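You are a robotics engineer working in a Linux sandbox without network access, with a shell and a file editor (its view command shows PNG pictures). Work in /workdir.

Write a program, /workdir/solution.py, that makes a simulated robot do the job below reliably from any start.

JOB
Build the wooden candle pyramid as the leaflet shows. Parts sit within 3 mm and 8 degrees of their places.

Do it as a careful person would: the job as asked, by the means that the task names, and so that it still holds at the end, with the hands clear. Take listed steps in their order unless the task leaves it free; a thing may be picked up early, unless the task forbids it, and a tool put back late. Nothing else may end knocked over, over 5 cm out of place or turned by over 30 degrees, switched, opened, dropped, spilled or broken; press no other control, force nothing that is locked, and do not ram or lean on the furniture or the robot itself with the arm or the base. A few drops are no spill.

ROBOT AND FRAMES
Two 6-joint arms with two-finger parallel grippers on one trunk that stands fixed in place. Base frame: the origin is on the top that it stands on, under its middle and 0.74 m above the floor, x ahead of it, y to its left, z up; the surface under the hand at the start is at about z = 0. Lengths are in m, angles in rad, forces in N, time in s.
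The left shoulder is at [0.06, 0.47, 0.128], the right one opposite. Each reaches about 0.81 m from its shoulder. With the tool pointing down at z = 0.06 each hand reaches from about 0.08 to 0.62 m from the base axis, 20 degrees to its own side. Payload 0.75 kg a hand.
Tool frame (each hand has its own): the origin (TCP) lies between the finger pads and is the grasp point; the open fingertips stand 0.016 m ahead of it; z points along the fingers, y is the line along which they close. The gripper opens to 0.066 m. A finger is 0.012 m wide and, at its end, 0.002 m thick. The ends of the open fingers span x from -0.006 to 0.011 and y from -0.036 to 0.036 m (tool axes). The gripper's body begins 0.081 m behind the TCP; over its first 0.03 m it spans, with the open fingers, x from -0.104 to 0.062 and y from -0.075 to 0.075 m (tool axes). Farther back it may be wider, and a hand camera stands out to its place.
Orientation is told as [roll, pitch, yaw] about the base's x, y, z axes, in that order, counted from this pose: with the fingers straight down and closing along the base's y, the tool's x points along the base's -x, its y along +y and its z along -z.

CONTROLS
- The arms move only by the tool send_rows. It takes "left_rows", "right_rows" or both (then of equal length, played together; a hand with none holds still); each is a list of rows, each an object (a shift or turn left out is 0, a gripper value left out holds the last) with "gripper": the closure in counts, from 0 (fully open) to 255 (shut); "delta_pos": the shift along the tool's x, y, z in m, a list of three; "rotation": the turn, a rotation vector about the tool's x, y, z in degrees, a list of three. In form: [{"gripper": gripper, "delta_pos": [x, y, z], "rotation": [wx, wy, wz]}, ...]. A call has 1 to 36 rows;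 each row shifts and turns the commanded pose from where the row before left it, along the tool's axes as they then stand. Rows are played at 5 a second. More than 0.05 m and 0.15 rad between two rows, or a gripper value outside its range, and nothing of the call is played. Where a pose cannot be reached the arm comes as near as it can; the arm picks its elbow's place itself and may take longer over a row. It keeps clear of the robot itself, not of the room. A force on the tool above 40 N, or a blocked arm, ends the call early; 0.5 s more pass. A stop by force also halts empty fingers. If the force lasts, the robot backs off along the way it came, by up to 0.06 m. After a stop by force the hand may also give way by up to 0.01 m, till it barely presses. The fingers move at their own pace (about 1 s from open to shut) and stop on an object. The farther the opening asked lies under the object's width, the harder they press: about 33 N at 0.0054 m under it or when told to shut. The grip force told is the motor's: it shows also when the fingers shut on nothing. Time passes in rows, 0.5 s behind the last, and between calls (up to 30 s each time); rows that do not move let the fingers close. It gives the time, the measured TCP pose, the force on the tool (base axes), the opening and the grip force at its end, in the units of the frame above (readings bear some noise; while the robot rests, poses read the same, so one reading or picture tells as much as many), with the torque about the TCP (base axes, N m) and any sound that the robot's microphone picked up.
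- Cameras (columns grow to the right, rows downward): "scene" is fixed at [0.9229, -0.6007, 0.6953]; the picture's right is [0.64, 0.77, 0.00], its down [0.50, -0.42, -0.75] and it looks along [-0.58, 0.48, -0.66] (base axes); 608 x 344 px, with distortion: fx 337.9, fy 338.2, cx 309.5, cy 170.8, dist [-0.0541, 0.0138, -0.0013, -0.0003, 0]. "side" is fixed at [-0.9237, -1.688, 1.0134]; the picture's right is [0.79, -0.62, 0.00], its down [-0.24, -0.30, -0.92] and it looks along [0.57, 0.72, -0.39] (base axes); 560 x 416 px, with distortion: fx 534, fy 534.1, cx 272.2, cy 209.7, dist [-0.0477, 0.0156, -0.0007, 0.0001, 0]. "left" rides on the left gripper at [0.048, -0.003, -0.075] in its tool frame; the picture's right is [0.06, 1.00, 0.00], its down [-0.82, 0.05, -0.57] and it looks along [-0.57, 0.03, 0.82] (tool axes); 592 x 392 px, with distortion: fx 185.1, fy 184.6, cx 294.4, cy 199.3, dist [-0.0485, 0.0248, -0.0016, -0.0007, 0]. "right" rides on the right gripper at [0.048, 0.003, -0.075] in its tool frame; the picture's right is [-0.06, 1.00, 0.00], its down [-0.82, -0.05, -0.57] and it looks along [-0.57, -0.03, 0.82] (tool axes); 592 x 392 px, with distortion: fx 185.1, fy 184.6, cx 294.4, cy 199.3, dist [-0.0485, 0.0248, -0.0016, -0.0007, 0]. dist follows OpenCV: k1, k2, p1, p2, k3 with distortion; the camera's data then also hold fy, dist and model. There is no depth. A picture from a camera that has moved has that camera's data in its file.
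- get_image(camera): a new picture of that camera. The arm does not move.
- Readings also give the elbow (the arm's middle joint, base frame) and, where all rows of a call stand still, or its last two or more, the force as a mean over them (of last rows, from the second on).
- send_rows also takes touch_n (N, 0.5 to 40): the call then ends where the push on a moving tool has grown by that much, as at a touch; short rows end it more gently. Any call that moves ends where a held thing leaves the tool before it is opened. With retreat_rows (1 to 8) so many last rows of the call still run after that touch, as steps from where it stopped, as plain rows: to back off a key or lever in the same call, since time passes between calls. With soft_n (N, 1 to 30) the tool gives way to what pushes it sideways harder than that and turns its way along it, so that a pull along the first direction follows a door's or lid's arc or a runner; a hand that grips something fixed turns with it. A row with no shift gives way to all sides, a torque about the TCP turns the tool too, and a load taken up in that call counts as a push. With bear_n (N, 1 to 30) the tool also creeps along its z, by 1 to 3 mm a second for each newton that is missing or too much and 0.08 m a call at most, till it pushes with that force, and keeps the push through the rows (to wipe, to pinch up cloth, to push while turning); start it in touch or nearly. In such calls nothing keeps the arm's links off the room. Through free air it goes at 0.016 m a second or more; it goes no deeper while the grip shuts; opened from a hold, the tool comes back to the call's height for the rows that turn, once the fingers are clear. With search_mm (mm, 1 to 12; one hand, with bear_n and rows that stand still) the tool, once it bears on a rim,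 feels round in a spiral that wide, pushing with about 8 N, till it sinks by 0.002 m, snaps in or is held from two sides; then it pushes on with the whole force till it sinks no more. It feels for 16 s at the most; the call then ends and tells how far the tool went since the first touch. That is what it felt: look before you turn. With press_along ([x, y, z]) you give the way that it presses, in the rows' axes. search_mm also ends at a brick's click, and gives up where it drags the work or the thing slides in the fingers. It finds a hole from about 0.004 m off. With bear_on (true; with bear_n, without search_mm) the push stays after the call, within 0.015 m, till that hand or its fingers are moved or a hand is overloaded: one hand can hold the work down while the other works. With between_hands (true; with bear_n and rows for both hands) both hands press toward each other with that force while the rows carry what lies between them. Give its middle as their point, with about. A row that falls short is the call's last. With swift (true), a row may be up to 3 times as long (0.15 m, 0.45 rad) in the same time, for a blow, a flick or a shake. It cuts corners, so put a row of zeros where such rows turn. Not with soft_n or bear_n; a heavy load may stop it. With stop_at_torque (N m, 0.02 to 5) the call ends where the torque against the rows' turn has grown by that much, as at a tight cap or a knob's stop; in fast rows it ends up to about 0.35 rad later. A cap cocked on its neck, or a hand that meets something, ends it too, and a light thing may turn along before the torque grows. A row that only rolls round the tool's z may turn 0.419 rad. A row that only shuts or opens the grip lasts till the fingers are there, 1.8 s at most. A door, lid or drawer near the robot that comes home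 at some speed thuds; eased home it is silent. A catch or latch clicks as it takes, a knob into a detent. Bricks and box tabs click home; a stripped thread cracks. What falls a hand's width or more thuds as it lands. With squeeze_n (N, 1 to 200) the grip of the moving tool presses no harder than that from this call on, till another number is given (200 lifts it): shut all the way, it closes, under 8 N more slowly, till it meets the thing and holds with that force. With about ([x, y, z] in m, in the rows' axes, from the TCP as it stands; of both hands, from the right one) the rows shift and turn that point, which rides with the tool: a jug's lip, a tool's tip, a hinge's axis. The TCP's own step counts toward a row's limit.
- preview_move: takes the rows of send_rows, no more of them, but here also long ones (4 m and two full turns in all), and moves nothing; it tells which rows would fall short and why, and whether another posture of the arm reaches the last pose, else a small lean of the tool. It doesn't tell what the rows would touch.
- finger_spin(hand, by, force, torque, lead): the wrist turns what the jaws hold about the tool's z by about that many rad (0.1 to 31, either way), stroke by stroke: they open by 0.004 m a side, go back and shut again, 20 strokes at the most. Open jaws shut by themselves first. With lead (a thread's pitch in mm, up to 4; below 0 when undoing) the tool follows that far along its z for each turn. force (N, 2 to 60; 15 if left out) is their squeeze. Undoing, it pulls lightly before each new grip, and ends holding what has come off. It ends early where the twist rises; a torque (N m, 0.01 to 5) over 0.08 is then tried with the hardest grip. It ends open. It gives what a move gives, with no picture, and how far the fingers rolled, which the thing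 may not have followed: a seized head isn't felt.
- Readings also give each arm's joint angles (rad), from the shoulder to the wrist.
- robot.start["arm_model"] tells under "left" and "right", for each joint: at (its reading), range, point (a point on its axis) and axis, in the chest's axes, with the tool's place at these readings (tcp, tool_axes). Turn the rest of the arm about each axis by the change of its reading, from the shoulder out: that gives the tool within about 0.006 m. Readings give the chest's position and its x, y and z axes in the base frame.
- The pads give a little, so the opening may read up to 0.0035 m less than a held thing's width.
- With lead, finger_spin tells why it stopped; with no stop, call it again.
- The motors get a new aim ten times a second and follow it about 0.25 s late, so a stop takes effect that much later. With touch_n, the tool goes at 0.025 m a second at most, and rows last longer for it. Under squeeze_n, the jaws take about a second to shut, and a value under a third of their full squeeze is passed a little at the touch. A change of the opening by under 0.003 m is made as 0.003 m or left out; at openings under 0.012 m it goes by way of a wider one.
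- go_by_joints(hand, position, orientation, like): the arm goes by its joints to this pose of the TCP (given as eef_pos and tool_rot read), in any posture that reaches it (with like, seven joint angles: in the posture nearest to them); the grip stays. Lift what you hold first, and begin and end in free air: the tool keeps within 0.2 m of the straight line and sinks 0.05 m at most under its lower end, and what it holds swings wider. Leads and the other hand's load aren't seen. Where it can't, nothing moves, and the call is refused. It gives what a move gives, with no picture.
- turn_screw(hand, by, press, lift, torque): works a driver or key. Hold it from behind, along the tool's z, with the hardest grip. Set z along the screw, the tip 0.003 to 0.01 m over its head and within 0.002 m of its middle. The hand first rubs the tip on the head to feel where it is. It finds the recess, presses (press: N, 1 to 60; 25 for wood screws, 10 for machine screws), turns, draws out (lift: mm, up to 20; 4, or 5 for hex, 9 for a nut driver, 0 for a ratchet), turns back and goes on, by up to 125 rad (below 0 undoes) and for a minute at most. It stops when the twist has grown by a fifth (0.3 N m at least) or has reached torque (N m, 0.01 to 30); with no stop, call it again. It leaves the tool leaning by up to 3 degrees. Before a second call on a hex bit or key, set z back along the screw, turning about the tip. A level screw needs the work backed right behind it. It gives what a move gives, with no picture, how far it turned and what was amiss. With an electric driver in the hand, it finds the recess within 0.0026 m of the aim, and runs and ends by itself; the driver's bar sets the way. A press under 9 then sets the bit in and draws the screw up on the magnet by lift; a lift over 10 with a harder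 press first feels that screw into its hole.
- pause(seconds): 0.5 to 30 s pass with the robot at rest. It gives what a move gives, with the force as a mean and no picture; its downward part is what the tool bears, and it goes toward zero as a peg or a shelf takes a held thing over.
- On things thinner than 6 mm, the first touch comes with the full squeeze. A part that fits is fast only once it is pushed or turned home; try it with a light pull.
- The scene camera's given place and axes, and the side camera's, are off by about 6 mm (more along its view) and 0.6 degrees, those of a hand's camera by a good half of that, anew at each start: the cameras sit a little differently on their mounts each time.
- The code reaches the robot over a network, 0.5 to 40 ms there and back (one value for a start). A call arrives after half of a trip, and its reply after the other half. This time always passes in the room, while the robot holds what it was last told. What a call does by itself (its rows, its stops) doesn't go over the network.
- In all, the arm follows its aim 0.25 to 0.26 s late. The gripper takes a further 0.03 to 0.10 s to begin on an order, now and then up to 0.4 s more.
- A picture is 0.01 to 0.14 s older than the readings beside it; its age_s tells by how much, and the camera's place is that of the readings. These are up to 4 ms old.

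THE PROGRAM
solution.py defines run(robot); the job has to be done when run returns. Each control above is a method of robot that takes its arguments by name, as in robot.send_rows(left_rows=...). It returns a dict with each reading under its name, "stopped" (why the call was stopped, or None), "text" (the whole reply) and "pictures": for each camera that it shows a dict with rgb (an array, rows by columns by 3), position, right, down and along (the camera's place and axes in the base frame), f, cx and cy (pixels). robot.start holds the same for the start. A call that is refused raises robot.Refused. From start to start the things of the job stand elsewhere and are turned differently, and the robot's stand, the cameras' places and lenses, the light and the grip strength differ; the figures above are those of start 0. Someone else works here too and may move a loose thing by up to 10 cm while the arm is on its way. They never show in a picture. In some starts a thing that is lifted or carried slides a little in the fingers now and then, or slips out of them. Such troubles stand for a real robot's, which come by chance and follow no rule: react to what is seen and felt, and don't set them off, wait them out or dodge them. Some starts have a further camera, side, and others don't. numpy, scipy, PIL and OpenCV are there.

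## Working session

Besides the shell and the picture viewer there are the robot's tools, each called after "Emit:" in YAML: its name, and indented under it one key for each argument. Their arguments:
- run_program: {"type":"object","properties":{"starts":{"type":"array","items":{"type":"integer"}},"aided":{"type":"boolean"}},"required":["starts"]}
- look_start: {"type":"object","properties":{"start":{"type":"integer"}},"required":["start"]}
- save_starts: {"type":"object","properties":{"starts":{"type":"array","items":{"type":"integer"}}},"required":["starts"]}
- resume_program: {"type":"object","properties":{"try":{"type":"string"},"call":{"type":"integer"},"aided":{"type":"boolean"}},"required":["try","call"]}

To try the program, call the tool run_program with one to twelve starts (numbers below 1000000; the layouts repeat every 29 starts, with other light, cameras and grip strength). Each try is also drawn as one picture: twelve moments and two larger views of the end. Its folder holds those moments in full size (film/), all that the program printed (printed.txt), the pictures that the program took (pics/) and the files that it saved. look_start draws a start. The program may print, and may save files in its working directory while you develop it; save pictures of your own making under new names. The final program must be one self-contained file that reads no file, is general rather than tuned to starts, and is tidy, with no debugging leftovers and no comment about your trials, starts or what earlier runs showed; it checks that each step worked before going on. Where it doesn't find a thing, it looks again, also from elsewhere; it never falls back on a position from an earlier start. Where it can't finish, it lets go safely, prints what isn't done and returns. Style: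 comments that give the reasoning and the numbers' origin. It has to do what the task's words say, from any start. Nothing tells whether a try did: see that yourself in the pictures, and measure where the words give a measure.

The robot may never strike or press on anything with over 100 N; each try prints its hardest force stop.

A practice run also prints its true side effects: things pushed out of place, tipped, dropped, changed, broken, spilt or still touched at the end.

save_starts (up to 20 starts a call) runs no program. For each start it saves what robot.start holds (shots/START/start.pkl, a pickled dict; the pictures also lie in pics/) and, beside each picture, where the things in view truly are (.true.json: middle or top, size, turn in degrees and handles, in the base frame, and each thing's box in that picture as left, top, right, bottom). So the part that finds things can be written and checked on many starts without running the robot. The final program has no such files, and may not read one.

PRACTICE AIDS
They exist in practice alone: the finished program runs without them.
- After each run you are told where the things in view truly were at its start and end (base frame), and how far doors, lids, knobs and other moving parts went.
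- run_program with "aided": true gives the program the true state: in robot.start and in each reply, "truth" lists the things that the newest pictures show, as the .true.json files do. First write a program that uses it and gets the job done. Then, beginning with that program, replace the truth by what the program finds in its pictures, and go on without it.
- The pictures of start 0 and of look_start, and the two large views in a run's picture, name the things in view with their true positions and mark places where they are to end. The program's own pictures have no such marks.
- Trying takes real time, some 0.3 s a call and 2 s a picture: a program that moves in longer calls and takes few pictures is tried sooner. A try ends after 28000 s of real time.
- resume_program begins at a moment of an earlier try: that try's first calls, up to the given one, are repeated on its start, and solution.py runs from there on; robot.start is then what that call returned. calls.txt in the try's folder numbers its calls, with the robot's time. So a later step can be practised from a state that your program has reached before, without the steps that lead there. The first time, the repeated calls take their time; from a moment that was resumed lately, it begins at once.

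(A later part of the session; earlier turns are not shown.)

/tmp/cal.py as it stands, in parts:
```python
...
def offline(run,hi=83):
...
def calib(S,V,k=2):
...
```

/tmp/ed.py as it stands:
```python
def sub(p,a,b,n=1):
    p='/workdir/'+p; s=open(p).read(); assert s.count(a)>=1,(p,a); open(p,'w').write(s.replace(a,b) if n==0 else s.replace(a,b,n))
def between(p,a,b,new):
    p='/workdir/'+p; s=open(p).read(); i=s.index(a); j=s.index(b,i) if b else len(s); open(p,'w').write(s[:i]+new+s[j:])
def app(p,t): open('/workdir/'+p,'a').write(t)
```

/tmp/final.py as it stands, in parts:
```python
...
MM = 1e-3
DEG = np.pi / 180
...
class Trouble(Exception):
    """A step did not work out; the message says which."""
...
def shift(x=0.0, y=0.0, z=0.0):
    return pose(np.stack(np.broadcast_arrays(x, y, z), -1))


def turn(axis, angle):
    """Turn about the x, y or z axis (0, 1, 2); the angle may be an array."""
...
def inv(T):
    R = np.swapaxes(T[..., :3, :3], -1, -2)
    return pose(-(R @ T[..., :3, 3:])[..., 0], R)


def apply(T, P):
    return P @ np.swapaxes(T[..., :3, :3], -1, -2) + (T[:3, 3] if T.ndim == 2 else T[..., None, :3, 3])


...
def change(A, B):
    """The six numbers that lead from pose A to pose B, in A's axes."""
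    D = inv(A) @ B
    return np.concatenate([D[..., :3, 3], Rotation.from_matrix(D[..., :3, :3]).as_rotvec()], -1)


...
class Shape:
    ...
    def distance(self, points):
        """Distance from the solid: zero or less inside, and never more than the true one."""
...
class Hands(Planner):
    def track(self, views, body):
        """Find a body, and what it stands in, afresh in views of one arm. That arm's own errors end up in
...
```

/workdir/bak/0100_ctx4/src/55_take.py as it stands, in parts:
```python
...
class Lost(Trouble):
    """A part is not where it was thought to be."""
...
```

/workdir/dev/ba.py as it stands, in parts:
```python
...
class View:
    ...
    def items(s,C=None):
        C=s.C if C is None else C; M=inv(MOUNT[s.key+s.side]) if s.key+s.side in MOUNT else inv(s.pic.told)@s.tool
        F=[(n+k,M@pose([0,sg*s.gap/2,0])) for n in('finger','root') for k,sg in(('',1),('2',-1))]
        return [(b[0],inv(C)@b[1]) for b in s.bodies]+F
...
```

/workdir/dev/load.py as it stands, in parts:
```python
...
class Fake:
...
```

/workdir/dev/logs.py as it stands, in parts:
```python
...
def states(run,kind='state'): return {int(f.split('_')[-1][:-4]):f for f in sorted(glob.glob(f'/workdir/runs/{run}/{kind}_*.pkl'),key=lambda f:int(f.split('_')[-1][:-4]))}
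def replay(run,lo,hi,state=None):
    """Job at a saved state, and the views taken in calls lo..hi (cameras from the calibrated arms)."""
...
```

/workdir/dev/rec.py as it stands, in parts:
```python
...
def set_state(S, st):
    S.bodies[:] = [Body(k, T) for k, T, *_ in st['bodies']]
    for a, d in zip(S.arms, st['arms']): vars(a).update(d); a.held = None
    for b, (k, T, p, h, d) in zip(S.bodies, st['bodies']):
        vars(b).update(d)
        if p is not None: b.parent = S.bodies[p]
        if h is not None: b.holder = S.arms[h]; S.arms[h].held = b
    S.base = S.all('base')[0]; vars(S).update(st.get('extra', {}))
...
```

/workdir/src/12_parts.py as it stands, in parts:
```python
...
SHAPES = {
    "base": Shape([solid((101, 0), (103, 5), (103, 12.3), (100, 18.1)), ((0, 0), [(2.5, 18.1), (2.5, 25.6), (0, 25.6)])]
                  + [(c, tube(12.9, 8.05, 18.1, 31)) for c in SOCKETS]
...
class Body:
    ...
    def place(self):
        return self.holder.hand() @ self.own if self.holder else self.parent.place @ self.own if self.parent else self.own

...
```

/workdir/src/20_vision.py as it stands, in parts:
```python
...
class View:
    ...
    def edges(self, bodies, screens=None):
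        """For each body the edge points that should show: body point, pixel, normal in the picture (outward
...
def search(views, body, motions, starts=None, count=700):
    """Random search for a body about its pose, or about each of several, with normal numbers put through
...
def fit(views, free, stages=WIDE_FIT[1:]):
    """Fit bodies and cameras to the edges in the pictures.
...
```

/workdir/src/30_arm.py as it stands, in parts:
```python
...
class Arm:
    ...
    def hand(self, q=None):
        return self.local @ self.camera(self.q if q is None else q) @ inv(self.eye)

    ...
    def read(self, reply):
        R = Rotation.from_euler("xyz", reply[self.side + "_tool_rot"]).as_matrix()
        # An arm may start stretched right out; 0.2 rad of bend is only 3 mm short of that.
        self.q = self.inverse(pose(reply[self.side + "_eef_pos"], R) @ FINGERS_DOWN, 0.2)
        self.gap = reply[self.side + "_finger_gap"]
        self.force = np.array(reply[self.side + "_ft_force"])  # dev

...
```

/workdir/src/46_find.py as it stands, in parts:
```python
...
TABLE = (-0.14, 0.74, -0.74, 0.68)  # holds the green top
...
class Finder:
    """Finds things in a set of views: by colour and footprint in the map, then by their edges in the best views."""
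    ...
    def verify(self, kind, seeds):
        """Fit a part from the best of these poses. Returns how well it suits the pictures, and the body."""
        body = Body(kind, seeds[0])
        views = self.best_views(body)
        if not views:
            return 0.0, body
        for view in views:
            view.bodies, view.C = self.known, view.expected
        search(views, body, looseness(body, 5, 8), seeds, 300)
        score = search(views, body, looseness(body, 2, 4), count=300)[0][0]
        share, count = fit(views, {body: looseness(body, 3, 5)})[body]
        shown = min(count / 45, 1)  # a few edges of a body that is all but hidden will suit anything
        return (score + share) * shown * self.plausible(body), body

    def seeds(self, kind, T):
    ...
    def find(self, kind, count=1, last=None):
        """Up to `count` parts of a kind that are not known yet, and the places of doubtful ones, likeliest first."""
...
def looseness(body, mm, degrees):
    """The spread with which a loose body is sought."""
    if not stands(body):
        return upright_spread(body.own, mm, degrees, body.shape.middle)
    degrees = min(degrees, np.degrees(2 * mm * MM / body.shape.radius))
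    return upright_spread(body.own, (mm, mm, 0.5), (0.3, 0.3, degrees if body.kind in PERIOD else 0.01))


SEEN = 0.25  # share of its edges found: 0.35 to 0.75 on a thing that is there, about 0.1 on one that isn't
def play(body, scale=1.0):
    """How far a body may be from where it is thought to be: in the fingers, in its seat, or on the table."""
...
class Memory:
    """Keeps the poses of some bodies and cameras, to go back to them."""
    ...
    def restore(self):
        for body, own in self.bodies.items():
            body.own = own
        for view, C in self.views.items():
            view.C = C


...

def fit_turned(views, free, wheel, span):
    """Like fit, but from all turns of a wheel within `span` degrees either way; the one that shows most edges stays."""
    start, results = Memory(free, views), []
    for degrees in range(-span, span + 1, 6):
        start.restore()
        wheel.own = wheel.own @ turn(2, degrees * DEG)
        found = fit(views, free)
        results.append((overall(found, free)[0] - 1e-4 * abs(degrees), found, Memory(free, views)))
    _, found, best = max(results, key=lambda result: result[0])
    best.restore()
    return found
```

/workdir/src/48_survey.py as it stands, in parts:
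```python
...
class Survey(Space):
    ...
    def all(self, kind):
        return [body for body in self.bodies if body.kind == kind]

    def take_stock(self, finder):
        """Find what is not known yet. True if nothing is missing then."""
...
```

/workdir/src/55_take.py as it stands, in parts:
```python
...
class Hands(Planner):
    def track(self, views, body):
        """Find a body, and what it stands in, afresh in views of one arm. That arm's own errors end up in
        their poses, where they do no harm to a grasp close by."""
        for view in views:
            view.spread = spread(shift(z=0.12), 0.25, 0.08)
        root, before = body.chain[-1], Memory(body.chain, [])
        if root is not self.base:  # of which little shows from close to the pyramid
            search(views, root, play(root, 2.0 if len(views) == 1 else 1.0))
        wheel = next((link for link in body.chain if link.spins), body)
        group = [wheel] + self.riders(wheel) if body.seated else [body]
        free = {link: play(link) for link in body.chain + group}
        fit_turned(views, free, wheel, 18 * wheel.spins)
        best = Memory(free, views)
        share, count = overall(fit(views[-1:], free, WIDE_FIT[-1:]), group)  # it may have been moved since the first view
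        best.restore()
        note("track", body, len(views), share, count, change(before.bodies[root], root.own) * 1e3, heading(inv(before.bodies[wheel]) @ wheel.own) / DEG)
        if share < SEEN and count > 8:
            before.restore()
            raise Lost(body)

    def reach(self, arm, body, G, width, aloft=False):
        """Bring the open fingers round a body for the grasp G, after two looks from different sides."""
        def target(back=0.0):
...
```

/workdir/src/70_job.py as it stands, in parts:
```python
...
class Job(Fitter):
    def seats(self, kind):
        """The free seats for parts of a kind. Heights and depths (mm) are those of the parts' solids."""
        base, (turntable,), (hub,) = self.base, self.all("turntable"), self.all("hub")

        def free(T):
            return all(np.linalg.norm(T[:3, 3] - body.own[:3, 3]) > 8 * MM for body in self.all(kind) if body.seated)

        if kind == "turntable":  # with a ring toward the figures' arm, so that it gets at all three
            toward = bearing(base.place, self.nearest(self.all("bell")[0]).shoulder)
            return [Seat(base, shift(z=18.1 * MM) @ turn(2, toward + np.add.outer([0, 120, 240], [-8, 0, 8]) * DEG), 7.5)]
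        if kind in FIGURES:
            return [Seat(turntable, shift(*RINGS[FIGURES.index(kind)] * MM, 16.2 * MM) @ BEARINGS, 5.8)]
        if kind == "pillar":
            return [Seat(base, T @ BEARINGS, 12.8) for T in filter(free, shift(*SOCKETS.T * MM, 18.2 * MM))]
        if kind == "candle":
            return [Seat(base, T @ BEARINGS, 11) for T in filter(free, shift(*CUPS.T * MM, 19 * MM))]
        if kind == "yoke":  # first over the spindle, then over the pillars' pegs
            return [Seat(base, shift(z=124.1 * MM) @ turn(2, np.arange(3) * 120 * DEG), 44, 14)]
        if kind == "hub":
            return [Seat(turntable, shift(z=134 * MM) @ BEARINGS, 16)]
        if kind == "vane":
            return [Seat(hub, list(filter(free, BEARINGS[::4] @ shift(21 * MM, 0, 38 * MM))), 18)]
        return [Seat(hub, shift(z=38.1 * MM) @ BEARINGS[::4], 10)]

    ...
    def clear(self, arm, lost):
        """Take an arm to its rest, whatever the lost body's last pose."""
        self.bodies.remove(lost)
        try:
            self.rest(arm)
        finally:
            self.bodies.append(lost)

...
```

```bash
cd /workdir; ./rep 046 200; grep -n "" runs/046_start148/notes.txt | tail -130 | head -75 | cut -d: -f2- | grep -v " find \|audit" | cut -c1-170
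```

```text
start147 S82 ..4.. belL @245:TURN44.8l=44.1 ..9.. vanR vanRv vanR>(87) vanR> vanR @860:TURN60l=54.3 ..3.. staL @1034:TURN-28.1l=-27.4 BUILT
start148 S82 ..4.. snoL @232:TURN-57.9l=-57.5 ..14.. vanR [915 fingers missed vane] vanR [930 fingers missed vane] vanR [945 fingers missed vane] vanR [959 fingers missed vane] vanR [973 fingers missed vane] v
start149 S82 ..4.. snoL @237:TURN-48.2l=-44.4 @256:TURN-3.87l=-3.05 pilL(73) ..14.. staL @1029:TURN-32.8r=-30.9 @1048:TURN-1.82r=-2.64 BUILT
start150 S82 turR [154 turntable won't go in](108) ..3.. belL @308:TURN51.6r=50.8 ..3.. pilL canLv ..10.. vanR vanRv @946:TURN-60r=-42.2 @963:TURN-17.8r=0.0297 @977:TURN-17.8r=-16.5 vanR>(127) staL @1107:TURN-
start151 S82 ..4.. snoL @235:TURN-56.4l=-55.9 ..15.. staL @957:TURN-13.2r=-11.8 @975:TURN-1.44r=-2.17 BUILT
start152 S82 ..4.. snoL @238:TURN-52.4l=-50.8 ..12.. vanR> vanR>(74) vanR>(73) staL @994:TURN-46.4l=-45.9 BUILT
start153 S82 ..4.. belL @237:TURN41.7l=41 ..3.. pilL canLv ..5.. hubR vanR>v vanL [678 vane LOST] <found vane 0 [0.295 0.340 0.006]> vanR>(121) ..4.. vanL> vanRv @1014:TURN-60l=-58.5 vanR>(103) staL @1149:TURN
start154 S82 ..4.. snoL @235:TURN38.6l=38.4 ..15.. staL @938:TURN86.7l=83.1 @956:TURN3.64l=0.176 @973:TURN3.46l=3.04 BUILT
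start155 S83 ..4.. belL @240:TURN57.5l=55.9 ..15.. staL @1009:TURN-12.3r=-10.4 @1028:TURN-1.83r=-2.29 BUILT
start156 S82 ..4.. belR @249:TURN-56.9r=-55.8 ..3.. pilL canLv ..3.. canL [510 pillar LOST] ..6.. vanR vanR>(76) @908:TURN90l [912 vane LOST] @925:TURN90r=85.4 vanR>(92) vanL> staL @1119:TURN-27.8r=-27.3 BUILT
787  158 track vane 2 0.75 128 [-1.0 0.8 -0.7 13.2 -3.2 -5.3] -0.308
791  158 at grasp [0.1 0.3 0.4 -2.0 0.0 2.5]
792  158 shut 1.4 2.6
795  158 grip vane 0.65 89 [-0.0 -0.1 -0.3 1.0 -1.7 0.6]
797  159 meet [0.118 -0.080 0.162] 30
798  159 grip vane 0.67 92 [0.1 0.1 -0.1 4.1 0.0 -1.5]
800  159 track vane 1 0.725 126 [-0.6 -0.1 0.4 -7.5 -1.7 14.8] 0.849
804  160 track vane 2 0.675 82.2 [0.6 -0.9 -0.6 15.9 -0.2 4.9] 0.278
808  160 at grasp [0.1 -0.2 -0.7 1.7 -1.0 -1.4]
809  160 shut 7 7.7
815  160 grip vane 0.665 70 [0.5 -0.2 -1.5 -4.0 7.0 -0.6]
817  161 insert vane left 1.52 [-1.1 0.6 0.7 0.5 1.6 -1.0]
819  161 grip vane 0.734 66.3 [0.4 0.1 -1.0 1.2 3.5 3.5]
823  162 sight hub 0.68/182 bas 0.50/53 van 0.72/153 offset [0.4 0.0 29.0 -18.9 -5.3 1.1] grip [0.6 0.0 -0.4 -7.1 -3.3 -0.2] parent [-0.4 -0.2 0.3 7.6 3.1 -1.0]
828  162 sight hub 0.64/180 bas 0.52/54 van 0.72/156 offset [0.3 -0.0 23.1 -10.1 -0.7 -5.4] grip [0.1 -0.0 -0.2 -4.7 0.7 -1.3] parent [-0.0 -0.1 0.1 1.4 0.2 1.4]
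829  162 down 15.5 [0.7 0.8 18.0 -2.4 -2.6 2.8] [-1.2 3.5 -2.3]
830  162 wiggled [-0.4 -0.8 14.2 -0.7 -1.5 1.4] [5.0 -8.4 3.8]
831  162 down 9.24 [-1.0 -0.9 8.6 -0.8 -1.5 -2.2] [4.5 -8.9 3.0]
832  162 down 3.64 [-0.5 -0.9 0.5 2.6 0.7 -3.0] [-0.1 -1.2 -2.2]
834  162 sight hub 0.64/166 bas 0.55/79 van 0.75/124 offset [0.4 -0.6 0.1 -8.8 5.8 2.2] grip [0.1 -0.0 -0.0 -1.9 -2.8 1.9] parent [-0.5 0.1 0.2 9.6 -7.9 -3.4]
839  162 sight hub 0.70/205 bas 0.53/118 van 0.60/151 offset [1.1 -0.4 0.5 7.7 48.4 14.8] grip [1.3 0.0 0.2 18.3 40.2 11.5] parent [-0.2 0.4 -0.4 -7.8 43.8 1.0]
839  162 SEATED vane [1.1 -0.4 0.5 7.7 48.4 14.8]
839  162 CHECKPOINT 16
839  164 pick vane right 110 [76.8 -2.5 6.8] 2.6
844  164 track vane 1 0.838 120 [0.2 1.3 0.9 -11.5 7.0 11.7] 0.667
848  164 track vane 2 0.753 137 [-0.1 -0.6 -0.1 -3.8 -3.8 -7.6] -0.434
852  164 at grasp [-0.2 1.9 -0.7 -3.7 0.0 1.3]
853  164 shut 1.4 2.6
856  164 grip vane 0.716 145 [-0.1 0.0 -0.0 7.3 27.6 6.3]
858  166 meet [0.213 0.122 0.140] 20
859  166 grip vane 0.642 148 [0.1 -0.2 0.3 -3.8 -1.0 -0.1]
862  167 track vane 1 0.532 103 [3.5 -1.3 1.3 12.1 12.1 -9.7] -0.553
867  167 track vane 2 0.631 70.4 [0.2 1.5 0.4 -12.7 -1.9 22.0] 1.26
870  167 at grasp [-0.2 -0.3 0.2 -0.9 3.8 0.2]
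871  167 shut 7 7.7
876  168 grip vane 0.603 75.7 [0.3 0.0 -0.7 -1.7 0.8 -4.0]
879  168 insert vane left 1.61 [-1.1 0.6 0.6 0.3 1.8 -1.1]
881  168 grip vane 0.581 75.7 [-0.4 0.1 0.6 7.8 -1.4 -1.8]
885  169 sight hub 0.78/94 bas 0.46/47 van 0.65/178 offset [-0.2 -0.3 28.5 -7.0 -1.1 5.4] grip [-0.2 -0.1 -0.2 -3.9 1.3 1.2] parent [0.2 -0.3 0.3 -3.2 -1.8 -2.5]
890  169 sight hub 0.79/99 bas 0.49/52 van 0.65/178 offset [-0.0 -0.2 20.0 -8.7 -2.5 2.9] grip [-0.1 -0.0 -0.1 -2.0 0.8 0.1] parent [0.3 0.3 -0.1 -0.9 -3.0 -1.4]
891  169 down 15.5 [0.4 0.5 14.7 0.2 -1.3 -0.9] [3.2 -7.2 2.5]
892  169 down 9.67 [-0.2 0.4 6.0 -5.6 -1.3 -3.7] [3.8 -9.5 3.2]
893  169 down 0.96 [-0.1 0.5 -0.6 2.0 2.7 -5.1] [4.1 -8.9 4.5]
895  169 sight hub 0.76/119 bas 0.47/65 van 0.66/129 offset [0.2 0.4 0.0 2.4 -24.7 6.7] grip [0.1 0.1 0.1 3.5 -2.1 -1.1] parent [1.2 -0.6 0.0 -3.1 -25.3 -12.8]
900  170 sight hub 0.73/154 bas 0.46/85 van 0.73/142 offset [0.8 0.5 0.5 -4.9 31.1 4.7] grip [0.6 0.2 0.5 -7.2 54.3 -2.6] parent [-0.8 0.6 -0.0 5.4 -20.1 1.2]
900  170 SEATED vane [0.8 0.5 0.5 -4.9 31.1 4.7]
900  170 CHECKPOINT 17
900  170 pick vane right 90 [-0.0 3.0 -9.0] 10
904  171 track vane 1 0.621 128 [1.1 -0.3 -0.5 25.7 -18.6 6.2] 0.342
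908  171 track vane 2 0.439 168 [-1.0 -0.1 -0.4 -37.8 -1.1 -7.0] -0.4
912  171 at grasp [0.1 -0.8 -0.0 2.9 1.8 -0.4]
913  171 shut 0 10
915  171 TROUBLE the fingers missed the vane
915  172 pick vane right 105 [-0.0 4.8 -10.3] 10
918  172 track vane 1 0.521 150 [-1.1 -0.8 -1.5 -0.3 -9.1 -7.2] -0.411
922  172 track vane 2 0.566 77.9 [1.3 1.4 0.6 -0.2 6.1 5.3] 0.306
927  172 at grasp [0.2 0.7 0.7 -1.8 -3.0 -2.9]
928  172 shut 0 10
930  172 TROUBLE the fingers missed the vane
930  173 pick vane right 105 [-0.0 2.9 -9.8] 10
933  174 track vane 1 0.394 112 [-3.2 -2.5 1.3 43.3 15.7 -18.3] -1.03
937  174 track vane 2 0.46 137 [2.3 1.5 0.7 -33.8 9.9 9.7] 0.545
942  174 at grasp [-0.2 0.1 -0.5 0.3 -3.5 5.9]
943  174 shut 0 10
945  174 TROUBLE the fingers missed the vane
945  175 pick vane right 90 [-0.0 5.0 -9.0] 10
948  175 track vane 1 0.361 127 [-1.8 -5.4 -5.4 125.6 35.7 37.7] 2.28
```

View /workdir/runs/046_start148/film.png

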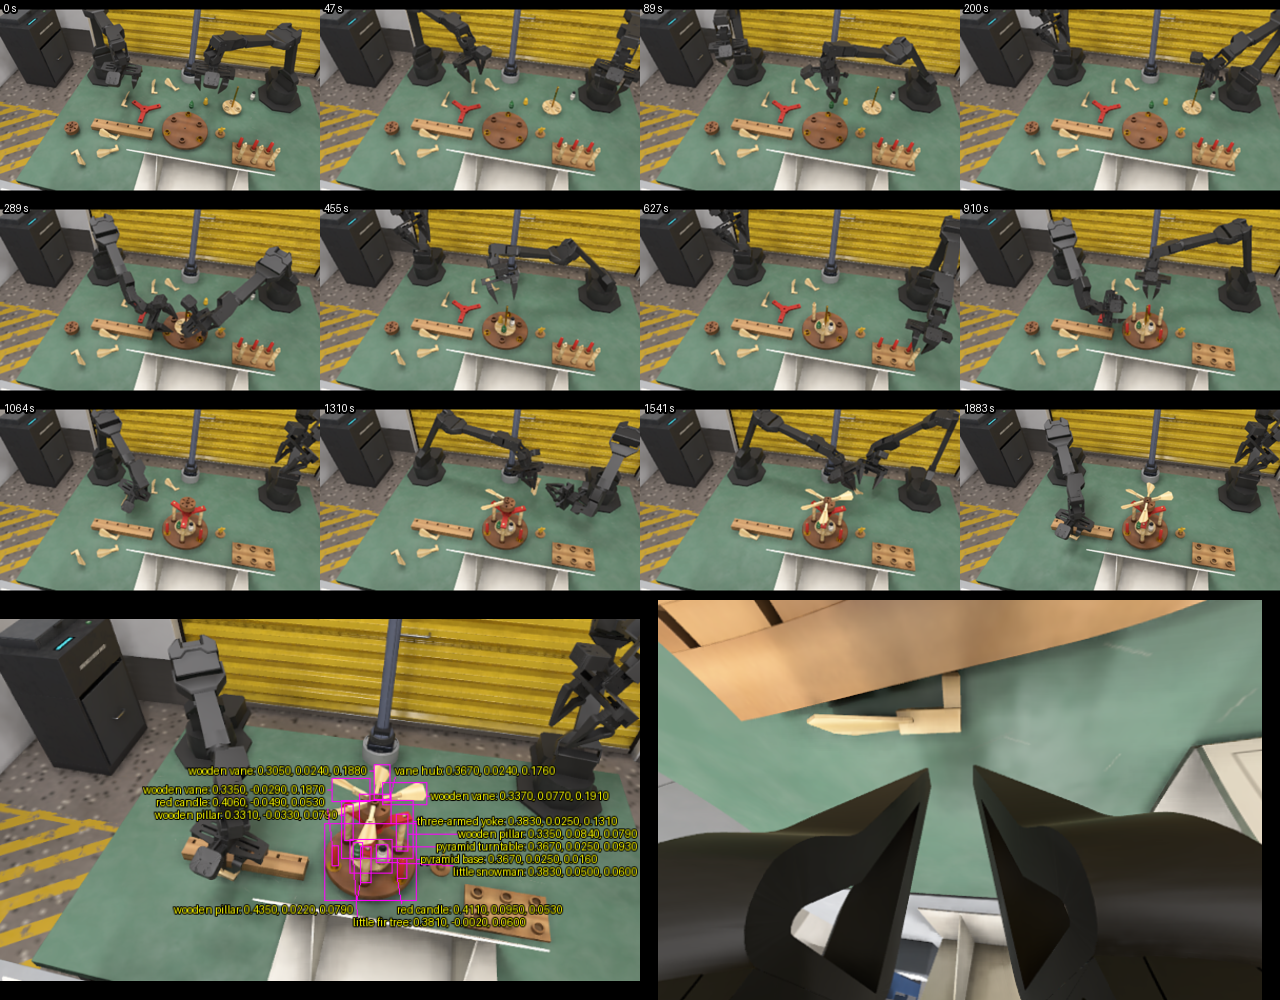

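```bash
cd /workdir; grep " find vane\|closer" runs/046_start148/notes.txt | cut -c1-90 | head -30; cat > /tmp/t24.py <<'E'
exec(open('/workdir/dev/logs.py').read())
run='046_start148'
for n,f in [(min(states(run)),states(run)[min(states(run))]),(900,states(run)[900])]+list(states(run,'trouble').items()):
    st=pickle.load(open(f,'rb')); S=Job(Fake(st['start'])); set_state(S,st)
    v=min(S.all('vane'),key=lambda b:np.linalg.norm(b.place[:2,3]-[0.47,-0.25])); r,=S.all('rail')
    P=apply(v.place,v.shape.surface)
    print(n,np.round(v.place[:3,3]*1e3,1),np.round(v.place[2,:3],2),'zmin %.1f'%(P[:,2].min()*1e3),'rail d %.1f'%(r.shape.distance(apply(inv(r.place),P)).min()*1e3),np.round(r.place[:3,3]*1e3,1))
E
./mk; python3 /tmp/t24.py; ./pic 0.9 046_148:904 046_148:908 046_148:918 046_148:922 046_148:948 046_148:952 046_148:933 046_148:937
```

```text
 82   43 find vane 1.79 [0.276 -0.293 0.007]
 82   44 find vane 1.99 [0.111 -0.057 0.006]
 82   45 find vane 1.85 [0.158 -0.168 0.006]
 82   46 find vane 1.91 [0.569 -0.415 0.007]
 82   47 find vane 1.8 [0.514 -0.248 0.007]
 82   48 find vane 1.45 [0.477 -0.265 0.008]
82 [ 476.7 -265.2    7.7] [ 0.15  0.98 -0.09] zmin 1.1 rail d 4.9 [ 407.9 -252.5    0.3]
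900 [ 476.7 -265.2    7.7] [ 0.15  0.98 -0.09] zmin 1.1 rail d 4.9 [ 407.9 -252.5    0.3]
915 [ 477.5 -265.5    7.4] [ 0.15  0.99 -0.08] zmin 0.6 rail d 4.6 [ 407.9 -252.5    0.3]
930 [ 478.3 -265.7    8.1] [ 0.15  0.99 -0.08] zmin 1.2 rail d 5.1 [ 407.9 -252.5    0.3]
945 [ 476.5 -264.8    6.7] [ 0.14  0.99 -0.09] zmin -0.7 rail d 4.2 [ 407.9 -252.5    0.3]
959 [ 477.7 -265.6    6.9] [ 0.17  0.98 -0.09] zmin 1.0 rail d 5.4 [ 407.9 -252.5    0.3]
973 [ 476.4 -264.5    7.1] [ 0.15  0.99 -0.08] zmin 0.6 rail d 4.7 [ 407.9 -252.5    0.3]
988 [ 477.6 -265.7    7.2] [ 0.16  0.98 -0.09] zmin 1.4 rail d 5.2 [ 407.9 -252.5    0.3]
1003 [ 477.4 -265.7    7.4] [ 0.14  0.98 -0.09] zmin 0.3 rail d 4.1 [ 407.9 -252.5    0.3]
1018 [ 477.  -265.6    6.6] [ 0.16  0.98 -0.09] zmin 0.8 rail d 4.8 [ 407.9 -252.5    0.3]
1032 [ 480.5 -263.3    4.9] [ 0.26  0.94 -0.21] zmin -2.9 rail d 5.4 [ 407.9 -252.5    0.3]
1046 [ 476.9 -265.7    6.6] [ 0.16  0.98 -0.09] zmin 0.7 rail d 4.7 [ 407.9 -252.5    0.3]Traceback (most recent call last):
  File "/workdir/./pic", line 7, in <module>
    fs=sorted(glob.glob(f'{d}/fits/{int(call):03d}_*.jpg'),key=lambda f:int(f.split('_')[-1][:-4])); im=cv2.imread(fs[int(k[0]) if k else -1])
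                                                                                                                   ~~^^^^^^^^^^^^^^^^^^^^^^^^
IndexError: list index out of range
```

```bash
cd /workdir; ./pic 1.1 046_148:904:0 046_148:908:0 046_148:918:0 046_148:922:0 && echo ok
```

```text
ok
```

View /workdir/v/a.png

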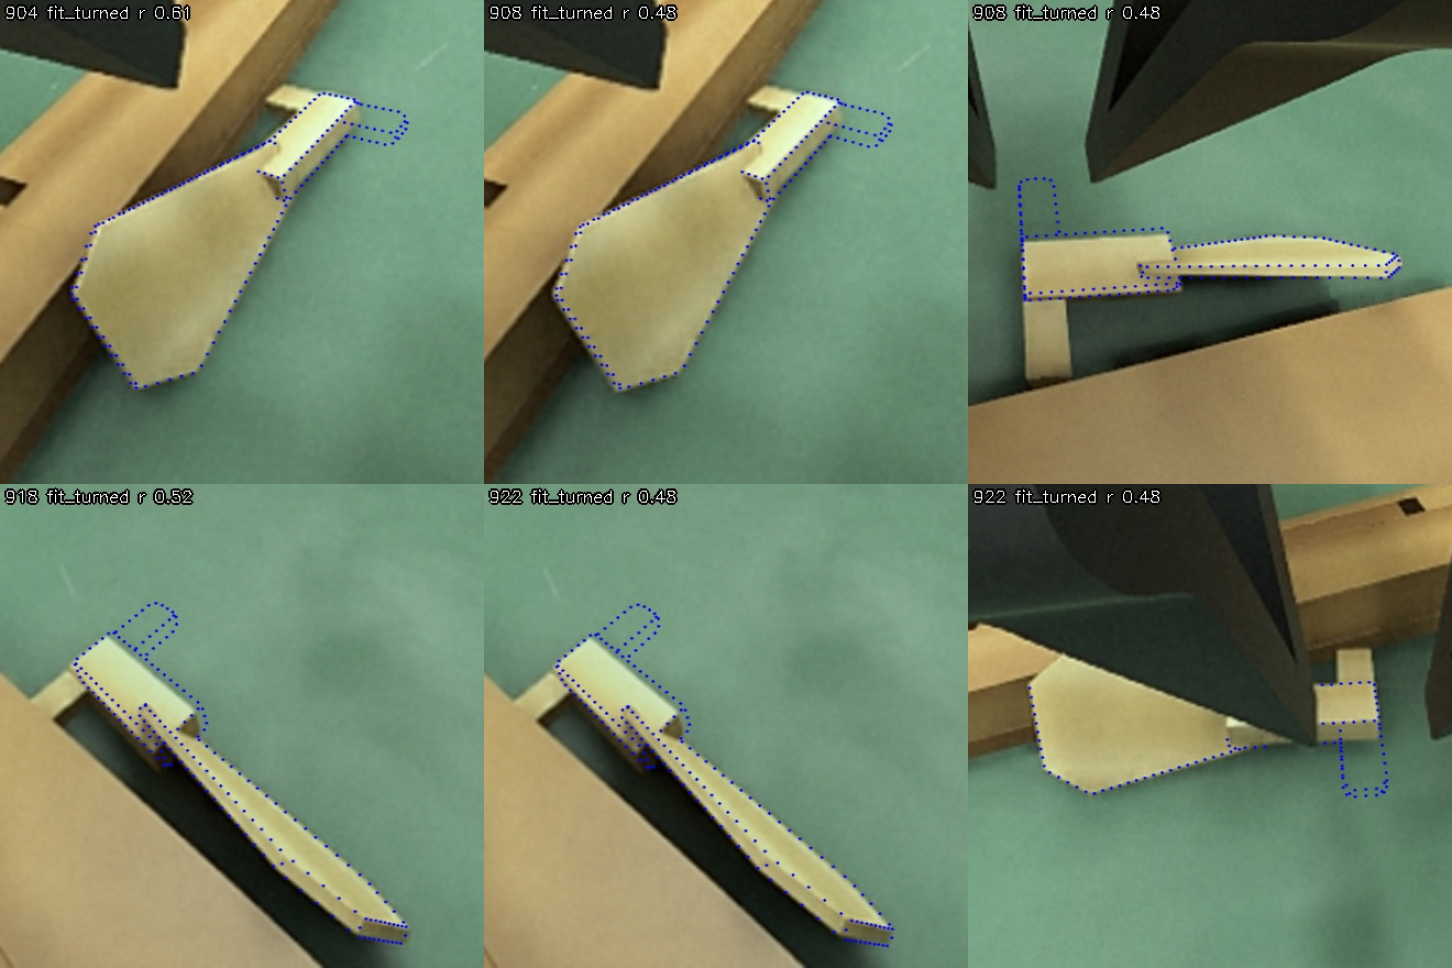

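```bash
cd /workdir; cat > /tmp/t25.py <<'E'
exec(open('/workdir/dev/logs.py').read())
import re
FLIP=shift(z=7.5*MM)@turn(0,np.pi)@shift(z=-7.5*MM)
for run in sys.argv[1:]:
    N=[l.split() for l in open(f'/workdir/runs/{run}/notes.txt')]
    cps=sorted({**states(run),**states(run,'trouble')}); out=[]
    for i,l in enumerate(N):
        if l[2:4]==['pick','vane']:
            t=[int(m[0]) for m in N[i:i+6] if m[2:4]==['track','vane']][:2]
            if len(t)<2: continue
            st=max(c for c in cps if c<=int(l[0]))
            S,V=replay(run,t[0],t[1],st); V=[v for v in V if v.n in t]
            if len(V)<2: continue
            body=min((b for b in S.all('vane') if not b.seated),key=lambda b:np.linalg.norm(apply(b.place,b.shape.middle)-V[1].hand[:3,3]))
            r=[]
            for k in (1,2):
                try: S.track(V[:k],body)
                except Trouble: r.append('lost'); continue
                m=Memory([body],V)
                a=fit(V[:k],{body:play(body)})[body]; m.restore()
                body.own=body.own@FLIP
                b=fit(V[:k],{body:play(body)})[body]; m.restore()
                r.append('%+.2f'%(b[0]-a[0]))
            out.append('/'.join(r))
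    print(run,*out,flush=True)
E
python3 /tmp/t25.py $(cd runs; ls -d 046_*)
```

```text
046_start147 -0.31/-0.26 -0.23/-0.21 -0.21/-0.23 -0.22/-0.18 -0.07/-0.16 -0.17/-0.15 -0.22/-0.23
046_start148 -0.32/-0.32 -0.24/-0.29 -0.27/-0.32 -0.19/-0.23 -0.35/-0.33 +0.18/+0.24 +0.21/+0.26 +0.21/+0.24 +0.28/+0.28 +0.28/+0.32 +0.20/+0.22 +0.25/+0.25 +0.31/+0.29 +0.11/+0.23 +0.08/+0.18
046_start149 -0.24/-0.18 -0.15/-0.24 -0.22/-0.29 -0.18/-0.24 -0.25/-0.30 -0.14/-0.24
046_start150 -0.17/-0.16 -0.23/-0.22 -0.19/-0.21 -0.23/-0.30 -0.22/-0.24 -0.19/-0.19 +0.00/-0.14
046_start151 -0.16/-0.13 -0.19/-0.18 -0.15/-0.23 -0.18/-0.20 -0.23/-0.26 -0.23/-0.28
046_start152 -0.38/-0.28 -0.28/-0.24 -0.28/-0.24 -0.27/-0.29 -0.21/-0.31 -0.31/-0.38
046_start153 -0.07/-0.05 -0.01/-0.19 -0.20/-0.23 -0.18/-0.26 -0.17/-0.27 -0.21/-0.28 -0.15/-0.24 +0.00/lost
046_start154 -0.21/-0.17 -0.23/-0.15 -0.17/-0.12 -0.20/-0.22 -0.13/-0.22 -0.16/-0.23
046_start155 -0.19/-0.23 -0.21/-0.28 -0.25/-0.26 -0.11/-0.24 +0.01/-0.19
046_start156 -0.21/-0.24 -0.29/-0.31 -0.23/-0.27 -0.29/-0.26 -0.28/-0.30 -0.11/-0.22
```

```bash
cd /workdir; python3 - <<'E'
exec(open('/tmp/ed.py').read())
sub('src/46_find.py','''def fit_turned(views, free, wheel, span):''','''def turn_over(views, body):
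    """Turn a loose vane's pose over if that suits the pictures better, and say so. Its bar and blade look the same
    either way; the peg, which tells, makes up 0.1 to 0.3 of its edges."""
    if body.kind != "vane" or body.parent:
        return False
    start, shares = Memory([body], views), []
    for T in (np.eye(4), shift(z=15 * MM) @ turn(0, np.pi)):
        start.restore()
        body.own = body.own @ T
        shares.append(fit(views, {body: play(body)})[body][0])
    if shares[1] > shares[0] + 0.06:
        return True
    start.restore()
    return False


def fit_turned(views, free, wheel, span):''')
sub('src/46_find.py','''        share, count = fit(views, {body: looseness(body, 3, 5)})[body]
''','''        share, count = fit(views, {body: looseness(body, 3, 5)})[body]
        if share > SEEN:
            turn_over(views, body)
''')
sub('src/55_take.py','''            before.restore()
            raise Lost(body)
''','''            before.restore()
            raise Lost(body)
        if turn_over(views, body):
            raise Trouble("the vane lies the other way round")
''')
E
./mk; cat /tmp/cal.py | head -40
```

```text
exec(open('/workdir/dev/logs.py').read())
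def offline(run,hi=83):
    L=pickle.load(open(f'/workdir/runs/{run}/log.pkl','rb')); S=Job(Fake(L['start'])); V=[]
    for arm in S.arms: find_fingers([View(arm,arm.q,[],L['start']['pictures'][arm.side])])
    files=iter(sorted((f for f in glob.glob(f'/workdir/runs/{run}/pics/*.png') if '/000_' not in f),key=lambda f:int(f.split('/')[-1].split('_')[0])))
    for e in L['log']:
        if e['n']>hi: break
        if e['name']=='get_image':
            (c,p),=e['rep']['pictures'].items(); p=dict(p,rgb=cv2.imread(next(files))[:,:,::-1])
            arm=S.arms[c=='right']; v=View(arm,arm.q,S.bodies,p); v.n=e['n']; V.append(v)
        else:
            for arm in S.arms: arm.read(e['rep'])
    return S,V
def calib(S,V,k=2):
    W=V[k:]
    sides=[v.arm.side for v in W]; cuts=[i for i in range(1,len(W)) if sides[i]!=sides[i-1]]
    sweep=W[:cuts[1]]; close=W[cuts[1]:cuts[1]+16]
    S.base=Body('base',next(Finder(sweep,TABLE,[]).peaks('base',rests('base'),1))); S.bodies.append(S.base)
    C=Calibration(S.arms,S.base); ok=[C.add(v) for v in close]
    for v in V: v.C=v.expected=v.arm.camera(v.q)
    return C,sweep,close,ok
```

```bash
cd /workdir; cat > /tmp/t26.py <<'E'
exec(open('/tmp/cal.py').read())
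import time
flips=[]
_t=turn_over
def turn_over(views,body):
    r=_t(views,body)
    if r: flips.append(np.round(body.place[:2,3],3).tolist())
    return r
for run in sys.argv[1:]:
    S,V=offline(run); C,sweep,close,ok=calib(S,V); flips.clear(); t=time.time()
    S.find=lambda finder,kind,count=1,last=None: finder.find(kind,count,last)[0]
    done=S.take_stock(Finder(sweep+close,TABLE,S.bodies))
    st=pickle.load(open(states(run)[min(states(run))],'rb')); S0=Job(Fake(st['start'])); set_state(S0,st)
    d=[min((change(a.place,b.place) for b in S0.all('vane')),key=lambda c:np.linalg.norm(c[:3])) for a in S.all('vane')]
    print(run,done,'%.0fs'%(time.time()-t),[round(np.linalg.norm(c[3:])/DEG) for c in d],flips,flush=True)
E
(python3 /tmp/t26.py 046_start148 046_start147 046_start149 046_start150 046_start151 > /tmp/o1 2>&1 &  python3 /tmp/t26.py 046_start152 046_start153 046_start154 046_start155 046_start156 > /tmp/o2 2>&1; wait); cat /tmp/o1 /tmp/o2 | cut -c1-200
```

```text
046_start148 True 26s [0, 0, 0, 0, 0, 178] [[0.463, -0.263]]
046_start147 True 22s [0, 0, 0, 0, 0, 1] []
046_start149 True 39s [0, 0, 0, 0, 0, 0] []
046_start150 True 29s [0, 0, 0, 1, 4, 0] []
046_start151 True 29s [0, 0, 0, 0, 0, 2] []
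046_start152 True 27s [0, 0, 0, 0, 0, 0] []
046_start153 True 23s [2, 0, 0, 0, 0, 0] []
046_start154 True 49s [0, 0, 0, 0, 1, 9] [[0.256, -0.411]]
046_start155 True 29s [0, 0, 0, 0, 1, 0] []
046_start156 True 29s [1, 0, 0, 0, 0, 0] []
```

```bash
cd /workdir; ./show 046_start150 '.' 150 100 192 | grep -v "audit" | cut -c1-135 | head -48; ./show 046_start153 '.' 130 640 700 | grep -v " find " | head -30
```

```text
100  grip turntable 0.668 286 [0.2 -0.1 -0.2 -0.9 -2.3 0.6]
104  sight bas 0.52/464 tur 0.71/536 offset [-0.5 -0.6 16.7 -1.1 1.4 1.2] grip [0.1 0.1 -0.2 0.4 -1.2 1.1] parent [-0.2 0.2 -0.3 -0.1 0
109  sight bas 0.53/490 tur 0.73/544 offset [1.6 -1.6 9.7 -3.2 0.8 -6.4] grip [0.0 0.1 -0.0 -0.1 0.2 0.1] parent [0.0 -0.1 -0.1 -0.3 -0
110  down 5 [3.1 1.6 9.2 6.5 -7.7 -3.5] [1.6 -0.1 2.0]
111  wiggled [-0.0 0.2 9.4 2.8 -4.2 -5.0] [2.3 2.6 0.6]
112  down 5 [0.6 2.4 9.1 9.2 -7.1 -4.4] [-0.2 0.1 3.4]
113  wiggled [1.4 0.1 9.2 4.9 -4.5 -6.5] [1.8 2.1 -0.6]
115  sight bas 0.53/480 tur 0.51/548 offset [-0.6 -2.2 10.0 -11.8 7.7 -5.3] grip [-1.9 -2.4 0.8 -16.4 13.2 1.2] parent [0.1 -0.0 -0.1 0
121  sight bas 0.54/482 tur 0.73/544 offset [-1.2 -2.9 9.9 -18.9 9.2 -9.7] grip [-1.0 -2.3 -0.6 -17.0 5.9 -6.9] parent [-0.2 -0.0 0.2 -
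122  down 5 [0.9 2.2 8.9 7.8 -4.6 5.3] [2.9 3.6 4.7]
123  wiggled [1.6 1.0 8.9 3.6 -5.8 -2.6] [3.0 3.8 2.4]
124  down 5 [2.3 2.4 8.8 9.5 -5.7 3.3] [0.6 1.4 3.4]
125  wiggled [1.5 1.0 8.7 5.2 -6.9 1.3] [2.9 3.9 2.2]
127  sight bas 0.54/465 tur 0.49/545 offset [-0.2 -0.7 9.9 -8.3 4.4 -23.6] grip [-1.6 -1.7 1.0 -14.0 12.3 -24.6] parent [0.1 -0.1 -0.2 
134  sight bas 0.53/467 tur 0.73/532 offset [0.8 -3.1 9.7 -16.7 3.6 -14.2] grip [-0.7 -2.6 -0.9 -16.7 3.8 -14.2] parent [-0.1 0.1 0.2 0
135  down 5 [2.2 0.9 9.0 6.8 -7.0 -1.8] [2.3 3.6 3.9]
136  wiggled [1.1 1.1 9.0 5.1 -5.9 -3.7] [3.2 4.1 2.3]
137  down 5 [1.5 2.1 8.8 8.6 -7.8 -3.7] [-0.7 -1.8 2.7]
138  wiggled [1.2 1.1 8.9 4.2 -5.5 2.1] [2.5 3.6 2.1]
140  sight bas 0.54/463 tur 0.39/541 offset [0.4 -0.3 9.9 6.5 -7.4 -20.3] grip [-0.8 -1.2 0.7 2.2 -1.0 -21.7] parent [-0.1 0.2 -0.3 0.1
145  sight bas 0.54/470 tur 0.73/557 offset [-2.4 -4.7 9.9 -49.4 23.7 -63.7] grip [-2.6 -4.7 -0.2 -49.4 24.5 -64.6] parent [-0.0 -0.1 0
146  down 5 [0.9 1.8 9.0 10.7 -4.8 -1.4] [1.8 2.3 1.2]
147  wiggled [0.5 0.2 9.1 5.9 1.7 -2.6] [2.6 3.2 3.2]
148  down 5 [1.4 1.8 9.1 10.4 -3.0 -2.3] [-1.1 -1.1 3.0]
149  wiggled [1.0 0.2 9.3 4.3 -1.9 -3.4] [2.1 3.9 0.7]
151  sight bas 0.54/462 tur 0.44/546 offset [-0.2 -2.3 10.3 -11.4 2.4 -9.4] grip [-0.9 -2.5 0.8 -14.6 5.5 -4.4] parent [0.2 0.0 -0.2 1.
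154  TROUBLE the turntable won't go in
157  insert turntable right 1.45 [0.8 0.1 1.7 0.4 0.8 -0.7]
159  grip turntable 0.635 279 [-1.2 -0.4 0.8 17.7 45.7 25.7]
163  sight bas 0.52/434 tur 0.70/539 offset [0.5 -1.6 15.1 6.7 -8.7 2.6] grip [0.3 0.6 -0.9 14.2 -6.3 1.6] parent [-0.0 -0.1 0.5 -0.7 1
168  sight bas 0.53/435 tur 0.72/564 offset [1.8 0.2 10.5 2.8 -2.6 -4.6] grip [0.0 -0.0 -0.0 1.3 -1.0 0.3] parent [-0.0 -0.3 -0.1 0.3 -
169  down 5 [2.9 2.2 8.9 10.7 -10.0 -2.3] [0.3 -0.4 3.1]
170  wiggled [1.0 0.6 9.1 1.9 -3.6 -5.3] [3.8 2.2 2.7]
171  down 5 [2.5 2.3 8.9 9.1 -9.2 -5.2] [0.0 0.4 3.9]
172  wiggled [1.8 0.0 8.7 2.7 -6.5 -5.2] [3.9 2.5 2.8]
174  sight bas 0.53/444 tur 0.70/566 offset [0.9 -1.6 8.8 -7.2 -0.2 -19.7] grip [-0.9 -1.5 0.1 -10.5 6.3 -15.2] parent [-0.1 0.1 -0.0 -
180  sight bas 0.53/439 tur 0.71/567 offset [-0.1 -0.1 10.0 -1.8 1.5 -0.2] grip [0.1 -0.1 0.0 -1.3 -0.6 -0.7] parent [0.0 -0.1 0.2 -0.4
181  down 5 [-0.3 -0.5 6.0 -2.2 -2.1 2.6] [0.300 -0.500 0.100]
182  down 1.03 [-0.9 -0.2 1.2 -0.7 2.2 1.4] [-0.300 0.300 0.200]
183  down -1.5 [-0.2 -0.3 -0.2 0.8 -1.8 0.8] [0.3 -0.6 2.4]
185  sight bas 0.53/483 tur 0.73/590 offset [0.0 -0.2 -0.1 2.0 -2.9 -1.0] grip [0.2 0.2 -0.0 2.5 -1.7 -1.2] parent [-0.0 0.1 -0.1 1.4 -
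190  sight bas 0.52/464 tur 0.72/587 offset [-0.1 -0.3 -0.1 0.7 -0.2 0.4] grip [-0.0 0.1 -0.2 -0.2 2.2 -0.7] parent [0.0 0.3 -0.3 1.6 -
190  SEATED turntable [-0.1 -0.3 -0.1 0.7 -0.2 0.4]
190  CHECKPOINT 1
190  pick tree right 40 [0.0 0.0 17.2] 23.6
642  at grasp [1.1 -0.6 0.0 3.0 3.4 -4.0]
643  shut 1.4 2.6
646  grip vane 0.559 35.8 [-0.3 -0.3 3.4 15.2 14.2 40.1]
648  meet [0.232 0.110 0.134] 20
649  grip vane 0.674 23.7 [-0.0 -0.1 -0.5 4.4 10.3 -10.0]
651  track vane 1 0.716 130 [4.6 -3.5 -4.3 3.1 -49.5 24.9] 1.42
651  audit pil 0.63/32 can 0.78/22 hol 0.77/60 tur 0.66/60 yok 0.68/53 hub 0.67/71 bel 0.70/19 van 0.73/129
656  track vane 2 0.544 70.8 [-0.1 1.8 -3.4 -12.8 -24.3 -9.2] -0.516
661  at grasp [0.2 -0.5 0.0 0.3 1.6 -0.5]
662  shut 7.1 7.7
667  grip vane 0.609 79.9 [-1.2 0.2 -3.0 -3.7 -24.8 7.3]
667  down! vane
673  pick vane left 10 [9.0 0.0 10.9] 7.7
678  track vane 1 0.221 56.2 [-5.2 16.3 5.1 -73.7 77.1 -142.4] -8.33
678  TROUBLE the vane is not where it was
692  confirm vane 0.274 346
692  found vane 0 [0.295 0.340 0.006] [0.2 -1.0 0.1]
692  pick vane right 117 [52.0 0.0 8.1] 2.6
696  track vane 1 0.643 102 [-0.4 1.0 -0.2 -20.2 -17.8 -25.1] -1.43
696  audit van 0.64/105
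```

```bash
cd /workdir; cat > /tmp/t27.py <<'E'
import glob,re,collections,numpy as np
H=collections.defaultdict(list); A=collections.defaultdict(list)
for f in sorted(glob.glob('/workdir/runs/0[34][0-9]_*/notes.txt')):
    if f.split('/')[3][:3] not in ('030','031','034','040','041','046'): continue
    kind=None; prev=None; n=0
    for l in open(f):
        w=l.split()
        if len(w)<3: continue
        if w[2] in('insert','push'): kind=w[3]; n=0
        if w[2]=='sight':
            m=re.search(r'offset \[(\S+) (\S+) (\S+)',l); z=float(m[3]); n+=1
            if prev=='wiggled' and z>3: H[kind].append(z)
        if w[2]=='SEATED' : A[kind].append(n)
        if w[2]=='TROUBLE' and "won't" in l: A[kind].append(n+100)
        prev=w[2]
for k in A:
    z=np.array(H[k]); a=np.array(A[k])
    print(k,len(a),'sights',dict(sorted(collections.Counter(a.tolist()).items())))
    print('    stuck',np.sort(np.round(z,1)).tolist() if len(z)<60 else np.percentile(z,[5,15,25,40,50,60,75,85,95]).round(1))
E
python3 /tmp/t27.py | cut -c1-420
```

```text
turntable 60 sights {4: 56, 6: 3, 109: 1}
    stuck [7.9, 8.8, 9.9, 9.9, 10.0, 10.0, 10.3]
snowman 58 sights {4: 56, 6: 2}
    stuck [5.0]
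bell 58 sights {4: 57, 6: 1}
    stuck []
tree 58 sights {4: 58}
    stuck []
pillar 174 sights {4: 159, 6: 14, 10: 1}
    stuck [11.7, 12.3, 12.5, 12.7, 12.7, 12.9, 13.0, 13.0, 13.0, 13.1, 13.2]
candle 177 sights {4: 158, 5: 3, 6: 13, 7: 1, 113: 2}
    stuck [3.5, 3.6, 3.7, 3.9, 4.0, 4.1, 4.2, 4.2, 4.2, 4.3, 4.3, 4.5, 4.5, 4.6, 4.7, 4.9, 10.1, 10.3, 10.4, 10.8, 10.8, 11.4, 11.8, 11.8, 12.3, 12.5, 13.1]
yoke 57 sights {6: 53, 8: 4}
    stuck [7.6, 19.5, 19.6, 20.8]
hub 57 sights {4: 57}
    stuck []
vane 333 sights {2: 1, 4: 321, 5: 1, 6: 10}
    stuck [5.3, 5.4, 16.3, 16.5, 16.5, 17.2, 17.4, 17.6, 17.9, 18.2]
star 53 sights {4: 51, 5: 1, 6: 1}
    stuck [9.1]
```

```bash
cd /workdir; python3 - <<'E'
exec(open('/tmp/ed.py').read())
sub('src/70_job.py','[-8, 0, 8]) * DEG), 7.5)]','[-8, 0, 8]) * DEG), 9.8)]')
sub('src/12_parts.py','((0, 0), [(2.5, 18.1), (2.5, 25.6), (0, 25.6)])]','((0, 0), [(2.5, 18.1), (2.5, 25.6), (0, 27.9)])]')
E
./cfg 046_start148 900 99
```

```text
(no output)
```

Emit:
resume_program:
  try: "046_start148"
  call: 900

```text
start 148: the program ran to its end; ended at 1938 s after 168 calls; force stops 0; side effects: none; picture: runs/047_start148/film.png
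truly, at the start (base frame, m): pyramid base middle [0.367, 0.024, 0.016], turned -92.0 degrees; wooden pillar middle [0.47, 0.38, 0.069], turned -90.0 degrees; red candle middle [0.41, 0.38, 0.043], turned -90.0 degrees; wooden pillar middle [0.47, 0.32, 0.069], turned -90.0 degrees; red candle middle [0.41, 0.32, 0.043], turned -90.0 degrees; wooden pillar middle [0.47, 0.26, 0.069], turned -90.0 degrees; red candle middle [0.41, 0.26, 0.043], turned -90.0 degrees; pyramid turntable middle [0.19, 0.229, 0.075], turned 34.0 degrees; little fir tree middle [0.22, 0.035, 0.026], turned -9.0 degrees; little snowman middle [0.099, 0.331, 0.026], turned 155.0 degrees; little bell middle [0.185, 0.101, 0.024], turned -26.0 degrees; three-armed yoke middle [0.3, -0.185, 0.007], turned -90.0 degrees; vane hub middle [0.474, -0.469, 0.024], turned 15.0 degrees; wooden vane middle [0.086, -0.086, 0.011], turned -131.0 degrees; wooden vane middle [0.121, -0.174, 0.011], turned -171.0 degrees; wooden vane middle [0.538, -0.277, 0.011], turned -56.0 degrees
truly, at the end (base frame, m): pyramid base middle [0.367, 0.025, 0.016], turned -92.0 degrees; wooden pillar middle [0.335, 0.084, 0.079], turned -123.0 degrees; red candle middle [0.283, 0.028, 0.053], turned -77.0 degrees; wooden pillar middle [0.331, -0.033, 0.079], turned -167.0 degrees; red candle middle [0.411, 0.095, 0.053], turned 163.0 degrees; wooden pillar middle [0.435, 0.022, 0.079], turned -107.0 degrees; red candle middle [0.406, -0.049, 0.053], turned 106.0 degrees; pyramid turntable middle [0.367, 0.025, 0.093], turned 28.0 degrees; little fir tree middle [0.381, -0.002, 0.06], turned -160.0 degrees; little snowman middle [0.383, 0.05, 0.06], turned -86.0 degrees; little bell middle [0.338, 0.026, 0.058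], turned -164.0 degrees; three-armed yoke middle [0.383, 0.025, 0.131], turned -92.0 degrees; vane hub middle [0.367, 0.025, 0.176], turned -31.0 degrees; wooden vane middle [0.313, -0.005, 0.189], turned -151.0 degrees; wooden vane middle [0.368, 0.086, 0.189], turned 89.0 degrees; wooden vane middle [0.316, 0.059, 0.19], turned 145.0 degrees
Trying again: the vane lies the other way round.
real 330 pics 39 moves 264 cpu 29 calls 1068 MB 248
```

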